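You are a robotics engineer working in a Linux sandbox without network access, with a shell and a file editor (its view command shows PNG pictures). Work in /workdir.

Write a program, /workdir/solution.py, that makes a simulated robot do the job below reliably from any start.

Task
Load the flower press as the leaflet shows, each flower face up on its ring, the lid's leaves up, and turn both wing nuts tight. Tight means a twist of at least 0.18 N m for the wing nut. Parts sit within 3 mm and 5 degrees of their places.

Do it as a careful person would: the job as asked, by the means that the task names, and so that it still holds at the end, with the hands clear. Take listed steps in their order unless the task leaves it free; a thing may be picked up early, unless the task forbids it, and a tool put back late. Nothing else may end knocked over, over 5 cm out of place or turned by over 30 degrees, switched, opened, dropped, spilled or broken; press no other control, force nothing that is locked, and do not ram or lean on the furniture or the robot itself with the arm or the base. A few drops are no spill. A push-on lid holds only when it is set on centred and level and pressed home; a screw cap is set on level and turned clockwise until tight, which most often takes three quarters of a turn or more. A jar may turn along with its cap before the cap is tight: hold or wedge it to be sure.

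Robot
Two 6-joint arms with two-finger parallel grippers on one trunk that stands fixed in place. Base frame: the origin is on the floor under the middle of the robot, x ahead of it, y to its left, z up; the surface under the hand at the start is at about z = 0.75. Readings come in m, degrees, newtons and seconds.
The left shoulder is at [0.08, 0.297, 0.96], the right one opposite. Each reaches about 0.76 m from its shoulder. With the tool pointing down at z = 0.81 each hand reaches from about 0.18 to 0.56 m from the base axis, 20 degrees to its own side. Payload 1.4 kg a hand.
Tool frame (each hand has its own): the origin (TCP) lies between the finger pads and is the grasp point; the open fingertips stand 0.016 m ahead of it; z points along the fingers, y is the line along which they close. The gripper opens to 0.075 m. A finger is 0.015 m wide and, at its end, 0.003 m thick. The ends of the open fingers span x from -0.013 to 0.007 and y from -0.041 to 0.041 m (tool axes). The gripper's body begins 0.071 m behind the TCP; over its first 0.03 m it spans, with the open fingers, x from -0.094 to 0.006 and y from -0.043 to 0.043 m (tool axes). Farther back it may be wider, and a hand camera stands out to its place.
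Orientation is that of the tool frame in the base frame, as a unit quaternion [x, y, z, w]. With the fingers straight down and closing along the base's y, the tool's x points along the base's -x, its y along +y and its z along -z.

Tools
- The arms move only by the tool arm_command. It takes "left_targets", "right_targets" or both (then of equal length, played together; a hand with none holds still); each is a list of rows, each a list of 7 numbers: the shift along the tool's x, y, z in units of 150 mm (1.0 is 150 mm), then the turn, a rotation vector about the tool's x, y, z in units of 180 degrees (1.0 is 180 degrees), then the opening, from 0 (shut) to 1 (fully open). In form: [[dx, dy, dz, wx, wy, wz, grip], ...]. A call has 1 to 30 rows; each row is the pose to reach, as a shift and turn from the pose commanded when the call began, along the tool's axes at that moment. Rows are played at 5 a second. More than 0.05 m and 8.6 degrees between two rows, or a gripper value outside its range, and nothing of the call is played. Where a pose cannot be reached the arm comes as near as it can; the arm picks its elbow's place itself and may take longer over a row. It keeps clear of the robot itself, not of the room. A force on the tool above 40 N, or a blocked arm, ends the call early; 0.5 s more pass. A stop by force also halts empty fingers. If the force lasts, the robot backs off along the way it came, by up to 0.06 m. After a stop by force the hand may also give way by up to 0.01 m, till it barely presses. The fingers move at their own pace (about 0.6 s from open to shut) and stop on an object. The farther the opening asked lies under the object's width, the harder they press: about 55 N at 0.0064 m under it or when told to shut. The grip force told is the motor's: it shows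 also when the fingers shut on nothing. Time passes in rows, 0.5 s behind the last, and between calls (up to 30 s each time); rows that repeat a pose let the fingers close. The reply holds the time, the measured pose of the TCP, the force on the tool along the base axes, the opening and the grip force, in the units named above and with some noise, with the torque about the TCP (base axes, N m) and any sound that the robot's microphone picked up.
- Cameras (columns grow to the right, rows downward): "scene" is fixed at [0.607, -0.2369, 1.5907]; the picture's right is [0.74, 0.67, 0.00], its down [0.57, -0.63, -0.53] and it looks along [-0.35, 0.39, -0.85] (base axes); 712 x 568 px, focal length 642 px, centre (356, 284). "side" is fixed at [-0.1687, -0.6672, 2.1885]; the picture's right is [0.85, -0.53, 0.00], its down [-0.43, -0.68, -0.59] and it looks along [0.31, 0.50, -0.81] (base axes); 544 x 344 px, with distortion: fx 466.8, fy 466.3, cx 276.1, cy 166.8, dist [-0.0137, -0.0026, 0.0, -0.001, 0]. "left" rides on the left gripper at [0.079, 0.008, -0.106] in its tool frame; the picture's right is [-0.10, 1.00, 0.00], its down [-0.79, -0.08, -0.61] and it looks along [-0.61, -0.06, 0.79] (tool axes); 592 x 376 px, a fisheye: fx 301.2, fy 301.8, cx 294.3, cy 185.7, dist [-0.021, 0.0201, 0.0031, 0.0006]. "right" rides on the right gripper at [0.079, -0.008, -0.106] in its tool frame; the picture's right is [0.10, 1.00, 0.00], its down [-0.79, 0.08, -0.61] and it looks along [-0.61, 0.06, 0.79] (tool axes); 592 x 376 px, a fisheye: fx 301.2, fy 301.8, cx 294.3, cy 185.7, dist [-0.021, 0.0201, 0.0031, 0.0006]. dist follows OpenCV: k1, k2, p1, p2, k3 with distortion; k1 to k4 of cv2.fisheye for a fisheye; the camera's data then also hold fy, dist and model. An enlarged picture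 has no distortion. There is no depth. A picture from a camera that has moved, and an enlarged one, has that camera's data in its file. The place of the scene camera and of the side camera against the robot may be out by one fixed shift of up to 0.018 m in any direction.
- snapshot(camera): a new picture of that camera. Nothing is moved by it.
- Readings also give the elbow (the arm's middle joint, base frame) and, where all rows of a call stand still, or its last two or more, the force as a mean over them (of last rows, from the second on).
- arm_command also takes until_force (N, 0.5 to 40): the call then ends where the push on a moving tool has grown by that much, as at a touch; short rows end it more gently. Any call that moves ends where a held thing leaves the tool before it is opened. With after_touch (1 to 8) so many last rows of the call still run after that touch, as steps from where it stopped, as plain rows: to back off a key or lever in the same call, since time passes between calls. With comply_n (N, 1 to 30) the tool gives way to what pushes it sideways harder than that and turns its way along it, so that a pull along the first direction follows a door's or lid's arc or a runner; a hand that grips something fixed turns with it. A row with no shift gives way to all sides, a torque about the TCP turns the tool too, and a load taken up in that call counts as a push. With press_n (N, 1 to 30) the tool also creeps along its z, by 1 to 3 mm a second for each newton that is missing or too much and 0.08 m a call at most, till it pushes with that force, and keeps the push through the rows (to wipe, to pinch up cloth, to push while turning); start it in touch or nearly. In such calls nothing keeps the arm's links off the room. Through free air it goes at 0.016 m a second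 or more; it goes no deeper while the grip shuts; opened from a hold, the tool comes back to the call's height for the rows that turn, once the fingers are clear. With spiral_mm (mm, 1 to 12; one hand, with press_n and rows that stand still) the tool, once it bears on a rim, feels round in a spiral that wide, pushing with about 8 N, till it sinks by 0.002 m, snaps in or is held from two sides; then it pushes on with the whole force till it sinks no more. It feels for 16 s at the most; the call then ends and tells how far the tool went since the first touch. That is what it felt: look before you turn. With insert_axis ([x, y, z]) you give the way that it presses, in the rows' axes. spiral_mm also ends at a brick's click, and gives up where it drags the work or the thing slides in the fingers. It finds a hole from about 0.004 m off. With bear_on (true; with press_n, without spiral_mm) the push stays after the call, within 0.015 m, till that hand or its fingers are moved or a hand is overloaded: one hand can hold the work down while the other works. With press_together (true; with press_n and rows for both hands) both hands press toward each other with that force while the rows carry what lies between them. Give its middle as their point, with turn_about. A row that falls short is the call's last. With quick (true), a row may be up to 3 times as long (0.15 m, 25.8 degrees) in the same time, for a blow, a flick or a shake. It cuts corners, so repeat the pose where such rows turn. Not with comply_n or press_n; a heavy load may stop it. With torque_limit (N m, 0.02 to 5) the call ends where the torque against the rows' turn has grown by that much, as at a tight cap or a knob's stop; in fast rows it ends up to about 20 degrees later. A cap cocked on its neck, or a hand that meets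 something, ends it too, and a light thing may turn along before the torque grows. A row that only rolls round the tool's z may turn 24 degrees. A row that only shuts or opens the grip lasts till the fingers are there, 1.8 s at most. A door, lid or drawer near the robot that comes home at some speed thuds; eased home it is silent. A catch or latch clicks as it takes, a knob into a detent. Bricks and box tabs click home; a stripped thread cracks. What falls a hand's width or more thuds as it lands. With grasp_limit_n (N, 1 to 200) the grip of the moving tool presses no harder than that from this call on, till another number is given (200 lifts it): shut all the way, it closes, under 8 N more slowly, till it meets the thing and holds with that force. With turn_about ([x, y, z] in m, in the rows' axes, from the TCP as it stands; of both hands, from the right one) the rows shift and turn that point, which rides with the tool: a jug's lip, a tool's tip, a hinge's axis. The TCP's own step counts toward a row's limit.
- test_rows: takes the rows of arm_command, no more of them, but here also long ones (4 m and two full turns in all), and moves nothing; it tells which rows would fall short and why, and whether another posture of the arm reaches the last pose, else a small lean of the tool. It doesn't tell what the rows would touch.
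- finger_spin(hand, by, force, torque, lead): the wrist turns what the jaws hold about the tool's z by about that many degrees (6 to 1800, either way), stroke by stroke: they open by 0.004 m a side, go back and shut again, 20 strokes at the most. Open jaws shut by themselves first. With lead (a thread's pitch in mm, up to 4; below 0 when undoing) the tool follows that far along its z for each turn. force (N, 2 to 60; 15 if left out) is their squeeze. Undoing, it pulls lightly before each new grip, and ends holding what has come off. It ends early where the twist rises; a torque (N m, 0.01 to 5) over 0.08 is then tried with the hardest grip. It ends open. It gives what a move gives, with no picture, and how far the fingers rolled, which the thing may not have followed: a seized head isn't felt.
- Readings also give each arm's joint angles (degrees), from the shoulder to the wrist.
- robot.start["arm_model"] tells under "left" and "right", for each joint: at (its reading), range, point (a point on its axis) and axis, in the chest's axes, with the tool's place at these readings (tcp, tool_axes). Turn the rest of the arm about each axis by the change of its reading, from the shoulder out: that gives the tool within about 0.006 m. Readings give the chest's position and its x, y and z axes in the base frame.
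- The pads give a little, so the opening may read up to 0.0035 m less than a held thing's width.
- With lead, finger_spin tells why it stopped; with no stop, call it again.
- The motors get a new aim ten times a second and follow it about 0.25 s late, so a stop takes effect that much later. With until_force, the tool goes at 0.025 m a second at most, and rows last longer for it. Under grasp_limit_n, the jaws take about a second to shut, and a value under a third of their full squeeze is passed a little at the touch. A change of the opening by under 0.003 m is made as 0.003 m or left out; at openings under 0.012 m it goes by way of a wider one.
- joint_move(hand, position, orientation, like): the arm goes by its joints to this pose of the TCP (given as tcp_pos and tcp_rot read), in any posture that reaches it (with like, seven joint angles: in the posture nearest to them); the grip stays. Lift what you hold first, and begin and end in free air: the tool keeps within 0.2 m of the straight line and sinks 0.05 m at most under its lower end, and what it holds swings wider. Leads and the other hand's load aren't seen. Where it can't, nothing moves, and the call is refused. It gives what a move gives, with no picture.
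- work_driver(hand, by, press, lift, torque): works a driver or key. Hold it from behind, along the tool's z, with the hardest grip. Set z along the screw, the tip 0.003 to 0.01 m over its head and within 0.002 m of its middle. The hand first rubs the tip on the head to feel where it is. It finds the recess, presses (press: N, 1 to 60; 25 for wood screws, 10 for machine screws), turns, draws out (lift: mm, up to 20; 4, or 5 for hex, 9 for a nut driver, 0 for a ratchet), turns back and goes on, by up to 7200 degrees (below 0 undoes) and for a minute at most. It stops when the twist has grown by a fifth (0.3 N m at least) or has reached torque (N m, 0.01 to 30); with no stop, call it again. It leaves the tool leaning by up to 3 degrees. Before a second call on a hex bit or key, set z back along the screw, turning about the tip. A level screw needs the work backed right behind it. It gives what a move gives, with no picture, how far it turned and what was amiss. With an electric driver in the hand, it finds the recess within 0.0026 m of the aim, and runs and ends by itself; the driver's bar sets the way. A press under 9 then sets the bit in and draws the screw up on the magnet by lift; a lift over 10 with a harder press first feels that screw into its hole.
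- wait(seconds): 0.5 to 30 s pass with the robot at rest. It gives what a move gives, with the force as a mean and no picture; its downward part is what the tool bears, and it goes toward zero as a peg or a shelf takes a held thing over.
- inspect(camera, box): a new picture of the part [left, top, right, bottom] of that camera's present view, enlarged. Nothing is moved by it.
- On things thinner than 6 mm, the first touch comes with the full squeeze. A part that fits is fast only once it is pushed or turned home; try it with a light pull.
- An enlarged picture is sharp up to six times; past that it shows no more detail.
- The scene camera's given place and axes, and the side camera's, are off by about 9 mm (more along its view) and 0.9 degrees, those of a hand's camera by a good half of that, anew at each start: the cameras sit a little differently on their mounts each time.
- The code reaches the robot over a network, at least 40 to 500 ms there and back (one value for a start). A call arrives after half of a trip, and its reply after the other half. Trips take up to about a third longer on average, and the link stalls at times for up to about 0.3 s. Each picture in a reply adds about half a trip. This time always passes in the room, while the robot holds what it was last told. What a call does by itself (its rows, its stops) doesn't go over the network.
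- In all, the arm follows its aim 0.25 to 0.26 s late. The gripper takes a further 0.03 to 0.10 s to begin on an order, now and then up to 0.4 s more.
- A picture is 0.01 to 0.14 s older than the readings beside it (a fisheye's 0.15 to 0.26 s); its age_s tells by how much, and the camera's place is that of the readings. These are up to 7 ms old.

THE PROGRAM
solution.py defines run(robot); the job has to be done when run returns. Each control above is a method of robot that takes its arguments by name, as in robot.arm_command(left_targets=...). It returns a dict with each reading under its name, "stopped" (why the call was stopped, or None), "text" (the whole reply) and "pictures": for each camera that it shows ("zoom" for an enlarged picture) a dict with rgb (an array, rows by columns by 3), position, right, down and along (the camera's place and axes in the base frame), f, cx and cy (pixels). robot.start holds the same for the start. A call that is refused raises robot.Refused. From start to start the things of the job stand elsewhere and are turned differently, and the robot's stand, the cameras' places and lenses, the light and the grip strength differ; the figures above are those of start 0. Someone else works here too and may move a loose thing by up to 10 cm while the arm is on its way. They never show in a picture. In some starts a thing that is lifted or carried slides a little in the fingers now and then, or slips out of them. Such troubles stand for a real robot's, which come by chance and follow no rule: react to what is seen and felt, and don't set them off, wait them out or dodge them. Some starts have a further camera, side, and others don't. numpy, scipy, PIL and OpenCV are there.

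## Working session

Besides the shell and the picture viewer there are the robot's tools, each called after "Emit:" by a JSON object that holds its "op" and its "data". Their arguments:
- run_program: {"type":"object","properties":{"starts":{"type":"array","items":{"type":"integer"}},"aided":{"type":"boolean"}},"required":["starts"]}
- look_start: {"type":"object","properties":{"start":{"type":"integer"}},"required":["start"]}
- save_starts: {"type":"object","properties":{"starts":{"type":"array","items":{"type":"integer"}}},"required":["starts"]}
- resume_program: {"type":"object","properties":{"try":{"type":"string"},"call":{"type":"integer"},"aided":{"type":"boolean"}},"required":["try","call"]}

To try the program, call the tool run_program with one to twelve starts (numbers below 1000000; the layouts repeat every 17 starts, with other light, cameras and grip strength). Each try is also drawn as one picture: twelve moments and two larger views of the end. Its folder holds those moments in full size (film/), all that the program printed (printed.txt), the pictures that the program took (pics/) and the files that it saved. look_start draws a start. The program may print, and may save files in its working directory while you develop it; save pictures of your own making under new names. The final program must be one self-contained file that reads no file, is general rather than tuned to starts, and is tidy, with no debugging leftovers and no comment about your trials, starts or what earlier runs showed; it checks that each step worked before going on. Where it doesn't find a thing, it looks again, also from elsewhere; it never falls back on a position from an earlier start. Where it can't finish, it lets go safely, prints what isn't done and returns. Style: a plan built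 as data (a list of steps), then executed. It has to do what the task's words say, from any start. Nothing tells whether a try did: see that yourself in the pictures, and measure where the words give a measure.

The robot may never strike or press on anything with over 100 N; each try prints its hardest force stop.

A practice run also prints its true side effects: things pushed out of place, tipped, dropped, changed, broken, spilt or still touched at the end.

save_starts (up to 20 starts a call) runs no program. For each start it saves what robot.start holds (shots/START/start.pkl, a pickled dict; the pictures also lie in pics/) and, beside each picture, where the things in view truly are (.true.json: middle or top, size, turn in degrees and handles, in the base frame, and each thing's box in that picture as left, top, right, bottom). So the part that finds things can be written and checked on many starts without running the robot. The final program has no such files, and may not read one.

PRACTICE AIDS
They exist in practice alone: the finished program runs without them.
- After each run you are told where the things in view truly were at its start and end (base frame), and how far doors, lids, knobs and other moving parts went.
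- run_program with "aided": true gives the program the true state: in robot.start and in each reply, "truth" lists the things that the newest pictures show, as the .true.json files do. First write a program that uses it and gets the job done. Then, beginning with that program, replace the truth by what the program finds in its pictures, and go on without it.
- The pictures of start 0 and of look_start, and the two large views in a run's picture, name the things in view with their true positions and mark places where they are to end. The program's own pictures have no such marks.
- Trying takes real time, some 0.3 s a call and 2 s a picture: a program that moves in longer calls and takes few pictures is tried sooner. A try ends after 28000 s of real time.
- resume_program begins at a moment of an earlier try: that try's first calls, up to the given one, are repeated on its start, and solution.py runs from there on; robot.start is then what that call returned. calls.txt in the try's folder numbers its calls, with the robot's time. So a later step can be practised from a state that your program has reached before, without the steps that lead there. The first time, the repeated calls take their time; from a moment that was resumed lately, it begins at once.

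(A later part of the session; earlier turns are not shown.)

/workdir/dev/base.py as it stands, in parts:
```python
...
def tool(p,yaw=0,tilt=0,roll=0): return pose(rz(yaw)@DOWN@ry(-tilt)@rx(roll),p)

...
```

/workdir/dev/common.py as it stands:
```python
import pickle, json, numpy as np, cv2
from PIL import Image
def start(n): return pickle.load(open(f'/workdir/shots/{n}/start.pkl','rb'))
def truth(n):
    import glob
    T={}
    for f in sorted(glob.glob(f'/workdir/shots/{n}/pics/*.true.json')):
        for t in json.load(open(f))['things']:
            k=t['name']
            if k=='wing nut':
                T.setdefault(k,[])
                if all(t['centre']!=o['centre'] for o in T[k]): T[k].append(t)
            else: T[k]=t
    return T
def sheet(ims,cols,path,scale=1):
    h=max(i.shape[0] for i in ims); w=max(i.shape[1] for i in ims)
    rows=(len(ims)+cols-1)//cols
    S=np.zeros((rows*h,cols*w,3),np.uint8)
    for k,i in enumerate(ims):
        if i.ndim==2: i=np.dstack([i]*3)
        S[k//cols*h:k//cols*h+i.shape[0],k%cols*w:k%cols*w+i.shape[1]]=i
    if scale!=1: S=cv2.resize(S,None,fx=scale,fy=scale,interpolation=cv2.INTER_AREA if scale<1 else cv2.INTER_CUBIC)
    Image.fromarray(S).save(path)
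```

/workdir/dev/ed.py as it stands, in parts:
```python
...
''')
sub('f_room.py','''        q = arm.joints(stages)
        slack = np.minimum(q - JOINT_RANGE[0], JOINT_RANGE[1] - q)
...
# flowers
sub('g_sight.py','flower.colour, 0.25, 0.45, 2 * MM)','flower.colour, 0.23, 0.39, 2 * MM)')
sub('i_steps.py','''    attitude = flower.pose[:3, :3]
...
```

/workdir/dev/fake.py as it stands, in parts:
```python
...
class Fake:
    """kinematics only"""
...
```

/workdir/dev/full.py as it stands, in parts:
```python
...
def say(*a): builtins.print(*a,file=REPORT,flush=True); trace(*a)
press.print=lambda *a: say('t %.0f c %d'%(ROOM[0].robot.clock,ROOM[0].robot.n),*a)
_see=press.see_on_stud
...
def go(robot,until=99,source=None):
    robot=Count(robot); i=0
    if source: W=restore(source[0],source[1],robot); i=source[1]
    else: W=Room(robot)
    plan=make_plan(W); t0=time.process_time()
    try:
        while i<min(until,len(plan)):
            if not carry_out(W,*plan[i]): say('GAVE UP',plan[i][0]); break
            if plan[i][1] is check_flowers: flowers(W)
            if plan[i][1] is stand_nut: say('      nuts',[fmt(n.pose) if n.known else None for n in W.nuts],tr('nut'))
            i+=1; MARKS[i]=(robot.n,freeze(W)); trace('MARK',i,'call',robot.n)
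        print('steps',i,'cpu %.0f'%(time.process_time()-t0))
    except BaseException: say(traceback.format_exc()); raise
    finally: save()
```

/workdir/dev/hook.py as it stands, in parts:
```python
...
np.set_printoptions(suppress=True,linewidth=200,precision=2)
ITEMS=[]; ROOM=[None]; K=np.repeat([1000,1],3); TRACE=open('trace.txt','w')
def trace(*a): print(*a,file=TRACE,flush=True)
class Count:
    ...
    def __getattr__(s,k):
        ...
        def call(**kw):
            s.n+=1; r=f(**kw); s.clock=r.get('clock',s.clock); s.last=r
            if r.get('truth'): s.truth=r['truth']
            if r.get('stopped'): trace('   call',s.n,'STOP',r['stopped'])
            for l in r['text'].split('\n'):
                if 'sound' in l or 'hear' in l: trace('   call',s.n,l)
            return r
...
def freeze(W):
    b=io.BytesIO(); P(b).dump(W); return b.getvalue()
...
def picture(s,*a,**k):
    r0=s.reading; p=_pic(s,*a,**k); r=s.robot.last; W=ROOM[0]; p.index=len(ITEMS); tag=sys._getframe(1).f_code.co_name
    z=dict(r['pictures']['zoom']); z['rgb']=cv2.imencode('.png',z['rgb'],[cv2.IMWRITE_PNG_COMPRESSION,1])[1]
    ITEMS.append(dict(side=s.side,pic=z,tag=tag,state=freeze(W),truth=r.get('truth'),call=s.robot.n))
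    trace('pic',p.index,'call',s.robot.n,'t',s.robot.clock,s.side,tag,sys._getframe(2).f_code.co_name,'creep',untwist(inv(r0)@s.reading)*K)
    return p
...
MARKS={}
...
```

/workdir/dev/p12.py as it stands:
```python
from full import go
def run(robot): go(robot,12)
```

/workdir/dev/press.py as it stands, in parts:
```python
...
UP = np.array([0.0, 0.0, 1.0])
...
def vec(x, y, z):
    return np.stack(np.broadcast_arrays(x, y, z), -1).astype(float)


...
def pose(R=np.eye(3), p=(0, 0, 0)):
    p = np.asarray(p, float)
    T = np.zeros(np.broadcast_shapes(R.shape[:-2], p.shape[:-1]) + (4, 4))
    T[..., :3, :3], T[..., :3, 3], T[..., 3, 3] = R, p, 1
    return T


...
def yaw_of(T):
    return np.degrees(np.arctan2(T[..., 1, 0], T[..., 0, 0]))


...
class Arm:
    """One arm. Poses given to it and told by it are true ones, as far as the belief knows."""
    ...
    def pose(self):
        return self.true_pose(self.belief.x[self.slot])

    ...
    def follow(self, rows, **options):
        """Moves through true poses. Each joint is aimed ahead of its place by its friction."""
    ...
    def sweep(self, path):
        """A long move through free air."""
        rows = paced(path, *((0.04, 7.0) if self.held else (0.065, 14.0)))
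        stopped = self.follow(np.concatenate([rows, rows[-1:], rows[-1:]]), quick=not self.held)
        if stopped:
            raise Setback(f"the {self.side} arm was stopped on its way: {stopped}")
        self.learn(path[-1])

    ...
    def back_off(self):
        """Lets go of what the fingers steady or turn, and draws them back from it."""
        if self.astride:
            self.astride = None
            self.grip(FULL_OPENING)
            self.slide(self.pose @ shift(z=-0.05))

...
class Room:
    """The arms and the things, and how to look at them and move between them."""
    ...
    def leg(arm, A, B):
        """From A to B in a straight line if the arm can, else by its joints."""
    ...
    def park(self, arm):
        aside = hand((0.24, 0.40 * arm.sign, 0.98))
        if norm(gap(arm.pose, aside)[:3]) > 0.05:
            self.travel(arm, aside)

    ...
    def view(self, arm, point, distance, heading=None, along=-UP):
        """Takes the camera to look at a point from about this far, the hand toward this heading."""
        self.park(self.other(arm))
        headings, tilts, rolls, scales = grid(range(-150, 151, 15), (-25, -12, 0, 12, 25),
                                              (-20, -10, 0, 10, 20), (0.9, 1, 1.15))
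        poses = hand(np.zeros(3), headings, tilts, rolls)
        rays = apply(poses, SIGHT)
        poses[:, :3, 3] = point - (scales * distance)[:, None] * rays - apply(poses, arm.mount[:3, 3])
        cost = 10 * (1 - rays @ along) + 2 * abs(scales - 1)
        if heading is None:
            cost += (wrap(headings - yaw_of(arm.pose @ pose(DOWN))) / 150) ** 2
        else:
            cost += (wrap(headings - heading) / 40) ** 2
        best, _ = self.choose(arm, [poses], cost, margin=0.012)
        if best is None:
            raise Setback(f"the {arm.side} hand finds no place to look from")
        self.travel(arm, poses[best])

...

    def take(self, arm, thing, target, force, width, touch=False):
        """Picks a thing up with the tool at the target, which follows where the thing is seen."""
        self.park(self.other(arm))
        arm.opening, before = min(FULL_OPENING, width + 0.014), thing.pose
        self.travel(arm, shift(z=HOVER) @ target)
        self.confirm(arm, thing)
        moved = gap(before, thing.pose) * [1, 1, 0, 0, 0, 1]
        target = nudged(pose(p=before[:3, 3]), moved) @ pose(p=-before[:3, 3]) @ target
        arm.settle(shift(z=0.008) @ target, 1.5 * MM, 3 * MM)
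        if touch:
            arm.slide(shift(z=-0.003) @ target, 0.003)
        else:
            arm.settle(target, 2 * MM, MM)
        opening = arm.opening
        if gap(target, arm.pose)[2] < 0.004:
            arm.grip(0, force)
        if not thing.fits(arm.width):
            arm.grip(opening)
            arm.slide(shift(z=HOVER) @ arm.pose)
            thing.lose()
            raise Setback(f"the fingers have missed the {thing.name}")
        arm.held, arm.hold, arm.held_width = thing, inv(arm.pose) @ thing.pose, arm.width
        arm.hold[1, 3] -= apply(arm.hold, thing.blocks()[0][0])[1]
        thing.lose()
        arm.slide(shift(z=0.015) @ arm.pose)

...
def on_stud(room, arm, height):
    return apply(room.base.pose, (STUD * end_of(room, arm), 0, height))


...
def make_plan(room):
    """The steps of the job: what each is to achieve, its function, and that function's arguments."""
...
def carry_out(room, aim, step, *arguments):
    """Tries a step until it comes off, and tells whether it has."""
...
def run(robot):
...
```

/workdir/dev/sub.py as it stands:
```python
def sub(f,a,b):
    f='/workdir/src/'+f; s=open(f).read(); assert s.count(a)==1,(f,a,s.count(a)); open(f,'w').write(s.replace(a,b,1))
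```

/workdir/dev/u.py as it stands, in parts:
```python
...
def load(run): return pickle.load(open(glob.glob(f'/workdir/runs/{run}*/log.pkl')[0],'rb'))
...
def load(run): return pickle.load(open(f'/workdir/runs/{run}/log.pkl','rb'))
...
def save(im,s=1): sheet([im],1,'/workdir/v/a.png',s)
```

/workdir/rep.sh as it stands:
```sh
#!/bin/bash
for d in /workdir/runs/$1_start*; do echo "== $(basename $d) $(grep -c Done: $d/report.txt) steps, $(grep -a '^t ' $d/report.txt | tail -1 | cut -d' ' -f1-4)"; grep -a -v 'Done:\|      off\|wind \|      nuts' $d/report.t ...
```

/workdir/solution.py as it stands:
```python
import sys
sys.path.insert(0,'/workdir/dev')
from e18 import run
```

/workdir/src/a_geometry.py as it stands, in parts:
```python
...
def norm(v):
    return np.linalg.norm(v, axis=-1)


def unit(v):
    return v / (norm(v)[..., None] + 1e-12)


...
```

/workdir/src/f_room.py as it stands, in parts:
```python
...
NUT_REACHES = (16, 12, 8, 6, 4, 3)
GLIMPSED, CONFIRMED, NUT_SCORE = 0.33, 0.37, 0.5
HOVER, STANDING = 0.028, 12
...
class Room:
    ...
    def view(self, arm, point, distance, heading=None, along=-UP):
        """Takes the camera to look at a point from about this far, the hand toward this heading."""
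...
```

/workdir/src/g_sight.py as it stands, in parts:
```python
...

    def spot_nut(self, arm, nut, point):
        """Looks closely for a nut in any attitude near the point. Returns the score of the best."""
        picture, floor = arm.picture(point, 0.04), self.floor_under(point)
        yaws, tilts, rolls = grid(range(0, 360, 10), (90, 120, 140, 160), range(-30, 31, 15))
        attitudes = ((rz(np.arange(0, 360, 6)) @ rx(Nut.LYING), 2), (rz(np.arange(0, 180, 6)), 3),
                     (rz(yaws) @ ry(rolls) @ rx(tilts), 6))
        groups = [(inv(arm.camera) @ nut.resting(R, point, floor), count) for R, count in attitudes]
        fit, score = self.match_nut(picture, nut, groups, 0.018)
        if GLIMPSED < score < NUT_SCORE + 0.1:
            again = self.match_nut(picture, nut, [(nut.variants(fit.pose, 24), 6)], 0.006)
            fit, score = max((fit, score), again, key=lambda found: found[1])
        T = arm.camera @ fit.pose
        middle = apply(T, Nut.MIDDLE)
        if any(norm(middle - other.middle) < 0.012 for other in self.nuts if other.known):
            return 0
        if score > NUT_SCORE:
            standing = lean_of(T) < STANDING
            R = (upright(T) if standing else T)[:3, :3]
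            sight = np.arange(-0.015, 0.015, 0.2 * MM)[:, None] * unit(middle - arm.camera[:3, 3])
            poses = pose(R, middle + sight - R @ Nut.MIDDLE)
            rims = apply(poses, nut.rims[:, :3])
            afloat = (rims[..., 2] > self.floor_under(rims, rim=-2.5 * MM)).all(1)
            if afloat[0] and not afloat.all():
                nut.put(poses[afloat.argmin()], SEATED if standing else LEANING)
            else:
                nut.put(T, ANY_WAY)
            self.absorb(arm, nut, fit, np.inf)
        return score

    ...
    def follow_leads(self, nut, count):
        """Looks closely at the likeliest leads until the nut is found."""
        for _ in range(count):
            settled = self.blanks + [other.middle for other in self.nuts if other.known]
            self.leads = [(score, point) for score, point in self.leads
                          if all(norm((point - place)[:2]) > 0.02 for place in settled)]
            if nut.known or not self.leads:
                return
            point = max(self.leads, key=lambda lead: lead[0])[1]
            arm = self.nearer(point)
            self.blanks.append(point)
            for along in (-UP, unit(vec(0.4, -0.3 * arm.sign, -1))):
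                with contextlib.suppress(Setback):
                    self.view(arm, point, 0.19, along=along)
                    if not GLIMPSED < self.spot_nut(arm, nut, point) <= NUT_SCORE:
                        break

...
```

```bash
cd /workdir && cat dev/u.py dev/sub.py dev/t17.py; du -sh runs/030_start4{1,5} runs/028*; ls -la runs/030_start41 | head -20; df -h . | tail -1; free -m
```

```text
import glob,pickle,common
from press import *
from common import sheet
np.set_printoptions(suppress=True,linewidth=200,precision=2)
def load(run): return pickle.load(open(glob.glob(f'/workdir/runs/{run}*/log.pkl')[0],'rb'))
def draw(pic,X,model,im=None,s=1,col=(255,0,0)):
    if im is None: im=cv2.resize(pic.rgb,None,fx=s,fy=s,interpolation=cv2.INTER_CUBIC)
    E=model(inv(X)[:3,3]); Q=apply(X,E[:,:3]); uv=(pic.pixel(Q[Q[:,2]>.01])+.5)*s-.5
    for u in uv:
        if np.abs(u).max()<5000: cv2.circle(im,tuple(np.round(u*16).astype(int).tolist()),14,col,-1,cv2.LINE_AA,4)
    return im
def fmt(T): return '%s yaw %.1f lean %.1f'%(np.round(T[:3,3]*1000,1),yaw_of(T),lean_of(T))
class Replay:
    class Refused(Exception): pass
    def __init__(s,log): s.start=log['start']
    def inspect(s,camera,box): return dict(pictures=dict(zoom=s.next))
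def replay(run):
    log=load(run); r=Replay(log); W=Room(r)
    def pics():
        for it in log['items']:
            a=W.left if it['side']=='left' else W.right; r.next=it['pic']; a.width=it['width']; p=a.picture()
            if a.mount is a.told_mount: p.fm=a.find_mount(p)
            yield a,p
    return W,pics()
SURVEY=['009_start%d'%n for n in (1,2,7,8,11,12,13,15)]
def load(run): return pickle.load(open(f'/workdir/runs/{run}/log.pkl','rb'))
def true_things(n):
    """poses (top centre) in the board's frame"""
    T=common.truth(n%17); g=np.array(T['green blotting pad']['centre']); p=np.array(T['purple aster']['centre'])
    d=g-p; yaw=np.degrees(np.arctan2(d[1],d[0])-np.arctan2(.505,-.015)); B=pose(rz(yaw),[*(g-rz(yaw)@[.005,.235,0])[:2],.759]); out={}
    for k,z in (('press base',.775),('white blotting pad',.780),('green blotting pad',.780),('press lid',.787),('pink cosmos',.783),('yellow daisy',.783),('purple aster',.783)):
        out[k]=inv(B)@pose(rz(T[k]['yaw']),[*T[k]['centre'][:2],z])
    for i,t in enumerate(T['wing nut']):
        R=rz(t['yaw'])@rx(t['tilt']); out['nut%d'%i]=inv(B)@pose(R,np.array(t['centre'])-R@[0,0,.0098])
    return out
import io
def at(L,i):
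    """Room, arm, picture as they were at picture i of a log"""
    it=L['items'][i]; u=pickle.Unpickler(io.BytesIO(it['state'])); u.persistent_load=lambda i: None; W=u.load()
    a=W.left if it['side']=='left' else W.right; z=dict(it['pic']); z['rgb']=z['rgb'] if z['rgb'].ndim==3 else cv2.imdecode(z['rgb'],1); p=Picture(z); p.hide_fingers(a.mount,a.width); return W,a,p
def save(im,s=1): sheet([im],1,'/workdir/v/a.png',s)
def sub(f,a,b):
    f='/workdir/src/'+f; s=open(f).read(); assert s.count(a)==1,(f,a,s.count(a)); open(f,'w').write(s.replace(a,b,1))
from u import *
import hook,t16,sys
ims=[]; cache={}
for s in sys.argv[1:]:
    run,i=s.split(':'); i=int(i); run=run.replace('_','_start')
    if run not in cache: cache={run:load(run)}
    L=cache[run]; W,a,p=at(L,i); it=L['items'][i]
    im=p.rgb.copy()
    if 'nutfit' in it:
        im=draw(p,it['nutfit'],W.nuts[0].edges); print(s,it['tag'],fmt(a.camera@it['nutfit']),[(x['centre'],x['yaw'],x.get('tilt')) for x in it['truth'] or [] if 'nut' in x['name']],t16.describe(a.pose))
    ims.append(cv2.resize(im,(592,round(592*im.shape[0]/im.shape[1]))))
sheet(ims,3 if len(ims)>4 else 2,'/workdir/v/a.png',0.75 if len(ims)>4 else 1)
267M	runs/030_start41
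86M	runs/030_start45
83M	runs/028_start5
total 150224
drwxr-xr-x  4 agent agent      4096 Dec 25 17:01 .
drwxr-xr-x 79 agent agent      4096 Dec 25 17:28 ..
-rw-r--r--  1 agent agent     15723 Jan  1  1970 calls.txt
drwxr-xr-x  2 agent agent      4096 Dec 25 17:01 film
-rw-r--r--  1 agent agent   1337713 Jan  1  1970 film.png
-rw-r--r--  1 agent agent 151182422 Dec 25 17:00 log.pkl
-rw-r--r--  1 agent agent   1179175 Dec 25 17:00 marks.pkl
drwxr-xr-x  2 agent agent     20480 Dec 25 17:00 pics
-rw-r--r--  1 agent agent        17 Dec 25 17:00 printed.txt
-rw-r--r--  1 agent agent      1248 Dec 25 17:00 report.txt
-rw-r--r--  1 agent agent        65 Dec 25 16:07 solution.py
-rw-r--r--  1 agent agent     53456 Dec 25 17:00 trace.txt
/dev/vda        252G  4.3G   77G   6% /
               total        used        free      shared  buff/cache   available
Mem:            3984         308        3417          13         485        3676
Swap:              0           0           0
```

```bash
cd /workdir && python - <<'E'
import sys; sys.path.insert(0,'dev')
from sub import sub
sub('g_sight.py','''    def spot_nut(self, arm, nut, point):
        """Looks closely for a nut in any attitude near the point. Returns the score of the best."""''','''    def spot_nut(self, arm, nut, point, least):
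        """Looks closely for a nut in any attitude near the point. Returns the score of the best."""''')
sub('g_sight.py','''        if any(norm(middle - other.middle) < 0.012 for other in self.nuts if other.known):
            return 0
        if score > NUT_SCORE:''','''        if any(norm(middle - other.middle) < 0.012
               for other in self.nuts if other.known and other is not nut):
            return 0
        if score > least:''')
sub('g_sight.py','''            for along in (-UP, unit(vec(0.4, -0.3 * arm.sign, -1))):
                with contextlib.suppress(Setback):
                    self.view(arm, point, 0.19, along=along)
                    if not GLIMPSED < self.spot_nut(arm, nut, point) <= NUT_SCORE:
                        break''','''            least = LIKELY
            for along in (-UP, unit(vec(0.4, -0.3 * arm.sign, -1))):
                with contextlib.suppress(Setback):
                    self.view(arm, point, 0.19, along=along)
                    score = self.spot_nut(arm, nut, point, least)
                    least = max(least, score)
                    if not GLIMPSED < score < CERTAIN:
                        break''')
sub('g_sight.py','if GLIMPSED < score < NUT_SCORE + 0.1:','if GLIMPSED < score < CERTAIN + 0.04:')
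sub('f_room.py','GLIMPSED, CONFIRMED, NUT_SCORE = 0.33, 0.37, 0.5','GLIMPSED, CONFIRMED, LIKELY, CERTAIN = 0.33, 0.37, 0.5, 0.56')
s=open('dev/hook.py').read()
s=s.replace("""z['rgb']=cv2.imencode('.png',z['rgb'],[cv2.IMWRITE_PNG_COMPRESSION,1])[1]""","""data=cv2.imencode('.png',z['rgb'],[cv2.IMWRITE_PNG_COMPRESSION,1])[1].tobytes(); z['rgb']=(BLOB.tell(),len(data)); BLOB.write(data); BLOB.flush()""")
s=s.replace("TRACE=open('trace.txt','w')","TRACE=open('trace.txt','w'); BLOB=open('blob.bin','wb')")
s=s.replace("            s.n+=1; r=f(**kw)","            if time.time()>LIMIT[0]: raise TimeoutError('wall time')\n            s.n+=1; r=f(**kw)")
s=s.replace("ITEMS=[];","LIMIT=[time.time()+95*60]; ITEMS=[];")
open('dev/hook.py','w').write(s)
s=open('dev/u.py').read()
s=s.replace("def load(run): return pickle.load(open(f'/workdir/runs/{run}/log.pkl','rb'))","def load(run): return dict(pickle.load(open(f'/workdir/runs/{run}/log.pkl','rb')),run=run)")
s=s.replace("z=dict(it['pic']); z['rgb']=","z=dict(it['pic'])\n    if isinstance(z['rgb'],tuple):\n        f=open('/workdir/runs/%s/blob.bin'%L['run'],'rb'); f.seek(z['rgb'][0]); z['rgb']=np.frombuffer(f.read(z['rgb'][1]),np.uint8)\n    z['rgb']=")
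open('dev/u.py','w').write(s)
open('dev/p99.py','w').write("from full import go\ndef run(robot): go(robot)\n")
s=open('dev/full.py').read()
s=s.replace("i+=1; MARKS[i]=(robot.n,freeze(W));","i+=1; MARKS[i]=(robot.n,freeze(W)); save();")
s=s.replace("press.print=lambda *a: say('t %.0f c %d'%(ROOM[0].robot.clock,ROOM[0].robot.n),*a)","T0=time.time()\npress.print=lambda *a: say('t %.0f c %d'%(ROOM[0].robot.clock,ROOM[0].robot.n),*a,'[%.0f min]'%((time.time()-T0)/60))")
open('dev/full.py','w').write(s)
E
./build.sh; grep -n NUT_SCORE -r src dev/*.py | head; ./mk.sh p99; cd dev; python -c "import p99"; rm -f trace.txt report.txt blob.bin; cat fake.py | head -60
```

```text
from press import *
import common
class Fake:
    """kinematics only"""
    class Refused(Exception): pass
    def __init__(s,n):
        s.start=common.start(n); s.r={k:v for k,v in s.start.items() if k!='pictures'}; s.n=0; s.rows=0
        s.T={a:pose(Rotation.from_quat(s.start[a+'_tcp_rot']).as_matrix(),s.start[a+'_tcp_pos']) for a in ('left','right')}
    def arm_command(s,quick=False,**kw):
        for a in ('left','right'):
            if a+'_targets' in kw:
                r=np.array(kw[a+'_targets']); assert len(r)<=30
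                T=s.T[a]@twist(r[:,:6]*np.repeat([.15,180],3)); d=gap(np.concatenate([[s.T[a]],T[:-1]]),T); k=3 if quick else 1
                assert norm(d[:,:3]).max()<.05*k and norm(d[:,3:]).max()<8.6*k
                s.T[a]=T[-1]; s.r[a+'_tcp_pos']=T[-1][:3,3]; s.r[a+'_tcp_rot']=Rotation.from_matrix(T[-1][:3,:3]).as_quat(); s.r[a+'_grip_width']=r[-1,6]*.075; s.rows+=len(r); s.n+=1
        return dict(s.r,stopped=None,text='')
    def inspect(s,camera,box): return dict(pictures=dict(zoom=None))
```

```bash
cd /workdir && python - <<'E'
import sys; sys.path.insert(0,'dev')
from sub import sub
sub('h_hands.py' if 'def take' in open('src/h_hands.py').read() else 'g_sight.py','''        self.park(self.other(arm))
        arm.opening, before =''','''        self.park(self.other(arm))
        arm.back_off()
        arm.opening, before =''')
E
./build.sh; ./rep.sh 030 120 | grep ==; cat > dev/t27.py <<'E'
"""dry run of the turning on a kinematic robot, from the marks of run 030"""
import sys,pickle,io,traceback
from fake import *
import press
np.set_printoptions(suppress=True,linewidth=200,precision=2)
def thaw(data,robot):
    u=pickle.Unpickler(io.BytesIO(data)); u.persistent_load=lambda i: robot; return u.load()
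def confirm(s,arm,*things): pass
Room.confirm=confirm; Room.see_load=lambda s,arm,*a,**k: None
press.see_on_stud=lambda W,a: 0
_grip=Arm.grip
def grip(s,o,f=None):
    _grip(s,o,f)
    if o==0: s.width=s.robot.w[s.side]=.055 if s.astride else .034
    else: s.robot.w[s.side]=0
Arm.grip=grip
class F(Fake):
    w=dict(left=0,right=0)
    def arm_command(s,**k):
        r=Fake.arm_command(s,**k)
        for a in s.w:
            r[a+'_grip_width']=max(r[a+'_grip_width'],s.w[a])
        return r
_wind=press.wind
def wind(a,axis,tool,angle,pace):
    _wind(a,axis,tool,angle,pace); h=(axis-on_stud(W,a,W.base.rise))[2]; print('%s%.0f(%.1f)'%(a.side[0],angle,h*1000),end=' '); 
    if h<-.0005: a.follow(tool[None]) if 0 else a.sweep(W.leg(a,a.pose,tool)); return True
    return False
press.wind=wind
for n in sys.argv[1:]:
    M=pickle.load(open(f'/workdir/runs/030_start{n}/marks.pkl','rb'))
    if 12 not in M: continue
    R=F(0); R.w=dict(left=0,right=0); W=thaw(M[12][1],R)
    for a in W.arms:
        a.command=a.reading; R.T[a.side]=a.reading; R.r[a.side+'_tcp_pos']=a.reading[:3,3]; R.r[a.side+'_tcp_rot']=Rotation.from_matrix(a.reading[:3,:3]).as_quat()
    for t in W.nuts: t.tried=[]
    print('\n==',n,W.base.pose[:3,3],yaw_of(W.base.pose)); t0=time.process_time()
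    for step in make_plan(W)[12:]:
        carry_out(W,*step); print('calls',R.n,'rows',R.rows,'cpu %.0f'%(time.process_time()-t0))
E
cd dev; python t27.py $(ls ../runs | grep 030_ | sed 's/030_start//')
```

```text
== 030_start36 12 steps, t 481 c 201
== 030_start37 12 steps, t 373 c 186
== 030_start41 10 steps, t 1724 c 690
== 030_start42 10 steps, t 431 c 212
== 030_start43 12 steps, t 945 c 389
== 030_start44 12 steps, t 579 c 294
== 030_start45 10 steps, t 590 c 312
== 030_start46 4 steps, t 153 c 69
== 030_start47 12 steps, t 445 c 216
== 030_start49 11 steps, t 492 c 245
== 030_start50 4 steps, t 152 c 67
== 030_start57 12 steps, t 501 c 231

== 36 [0.31 0.   0.78] 90.43804438946435
l225(-0.2) l91(2.7) l180(2.4) l180(1.9) l180(1.4) l180(0.9) Done: screw on the left wing nut.
calls 58 rows 370 cpu 1
r225(-0.6) r130(3.3) r180(3.0) r180(2.5) r180(2.0) r180(1.5) r180(1.0) Done: screw on the right wing nut.
calls 121 rows 835 cpu 2
r180(0.5) r180(-0.0) r180(-0.5) l147(0.4) l180(0.0) l180(-0.5) l180(-1.0) r69(-0.5) Done: turn both wing nuts tight.
calls 176 rows 1337 cpu 3
Done: take the hands clear.
calls 182 rows 1378 cpu 3

== 37 [ 0.35 -0.04  0.78] -90.51049430769282
l225(-0.6) l130(3.7) l180(3.3) l180(2.8) l180(2.3) l180(1.8) l180(1.3) l180(0.8) Done: screw on the left wing nut.
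calls 75 rows 509 cpu 1
r225(-0.5) r131(3.7) r180(3.3) r180(2.8) r180(2.3) r180(1.8) r180(1.3) r180(0.8) Done: screw on the right wing nut.
calls 143 rows 1012 cpu 2
r180(0.3) r180(-0.2) r180(-0.7) l147(0.3) l180(-0.1) l180(-0.6) r72(-0.7) Done: turn both wing nuts tight.
calls 200 rows 1491 cpu 3
Done: take the hands clear.
calls 206 rows 1531 cpu 3

== 43 [0.34 0.01 0.78] 89.89774746159154
l225(-0.4) l85(3.2) l180(3.0) l180(2.5) l180(2.0) l180(1.5) l180(1.0) Done: screw on the left wing nut.
calls 66 rows 451 cpu 1Traceback (most recent call last):
  File "/workdir/dev/t27.py", line 39, in <module>
    carry_out(W,*step); print('calls',R.n,'rows',R.rows,'cpu %.0f'%(time.process_time()-t0))
    ~~~~~~~~~^^^^^^^^^
  File "/workdir/dev/press.py", line 2031, in carry_out
    step(room, *arguments)
    ~~~~^^^^^^^^^^^^^^^^^^
  File "/workdir/dev/press.py", line 1955, in screw_on
    reach_nut(room, arm)
    ~~~~~~~~~^^^^^^^^^^^
  File "/workdir/dev/press.py", line 1921, in reach_nut
    return start_nut(room, arm)
  File "/workdir/dev/press.py", line 1849, in start_nut
    room.take(arm, nut, stand_nut(room, arm), MODERATE, nut.size[0])
                        ~~~~~~~~~^^^^^^^^^^^
  File "/workdir/dev/press.py", line 1772, in stand_nut
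    room.locate(nut)
    ~~~~~~~~~~~^^^^^
  File "/workdir/dev/press.py", line 1328, in locate
    self.follow_leads(thing, 3)
    ~~~~~~~~~~~~~~~~~^^^^^^^^^^
  File "/workdir/dev/press.py", line 1277, in follow_leads
    score = self.spot_nut(arm, nut, point, least)
  File "/workdir/dev/press.py", line 1227, in spot_nut
    picture, floor = arm.picture(point, 0.04), self.floor_under(point)
                     ~~~~~~~~~~~^^^^^^^^^^^^^
  File "/workdir/dev/press.py", line 717, in picture
    picture = Picture(self.robot.inspect(camera=self.side, box=box)["pictures"]["zoom"])
  File "/workdir/dev/press.py", line 315, in __init__
    self.rgb, self.f = data["rgb"], data["f"]
                       ~~~~^^^^^^^
TypeError: 'NoneType' object is not subscriptable
```

```bash
cd /workdir && cat solution.py
```

```text
import sys
sys.path.insert(0,'/workdir/dev')
from p99 import run
```

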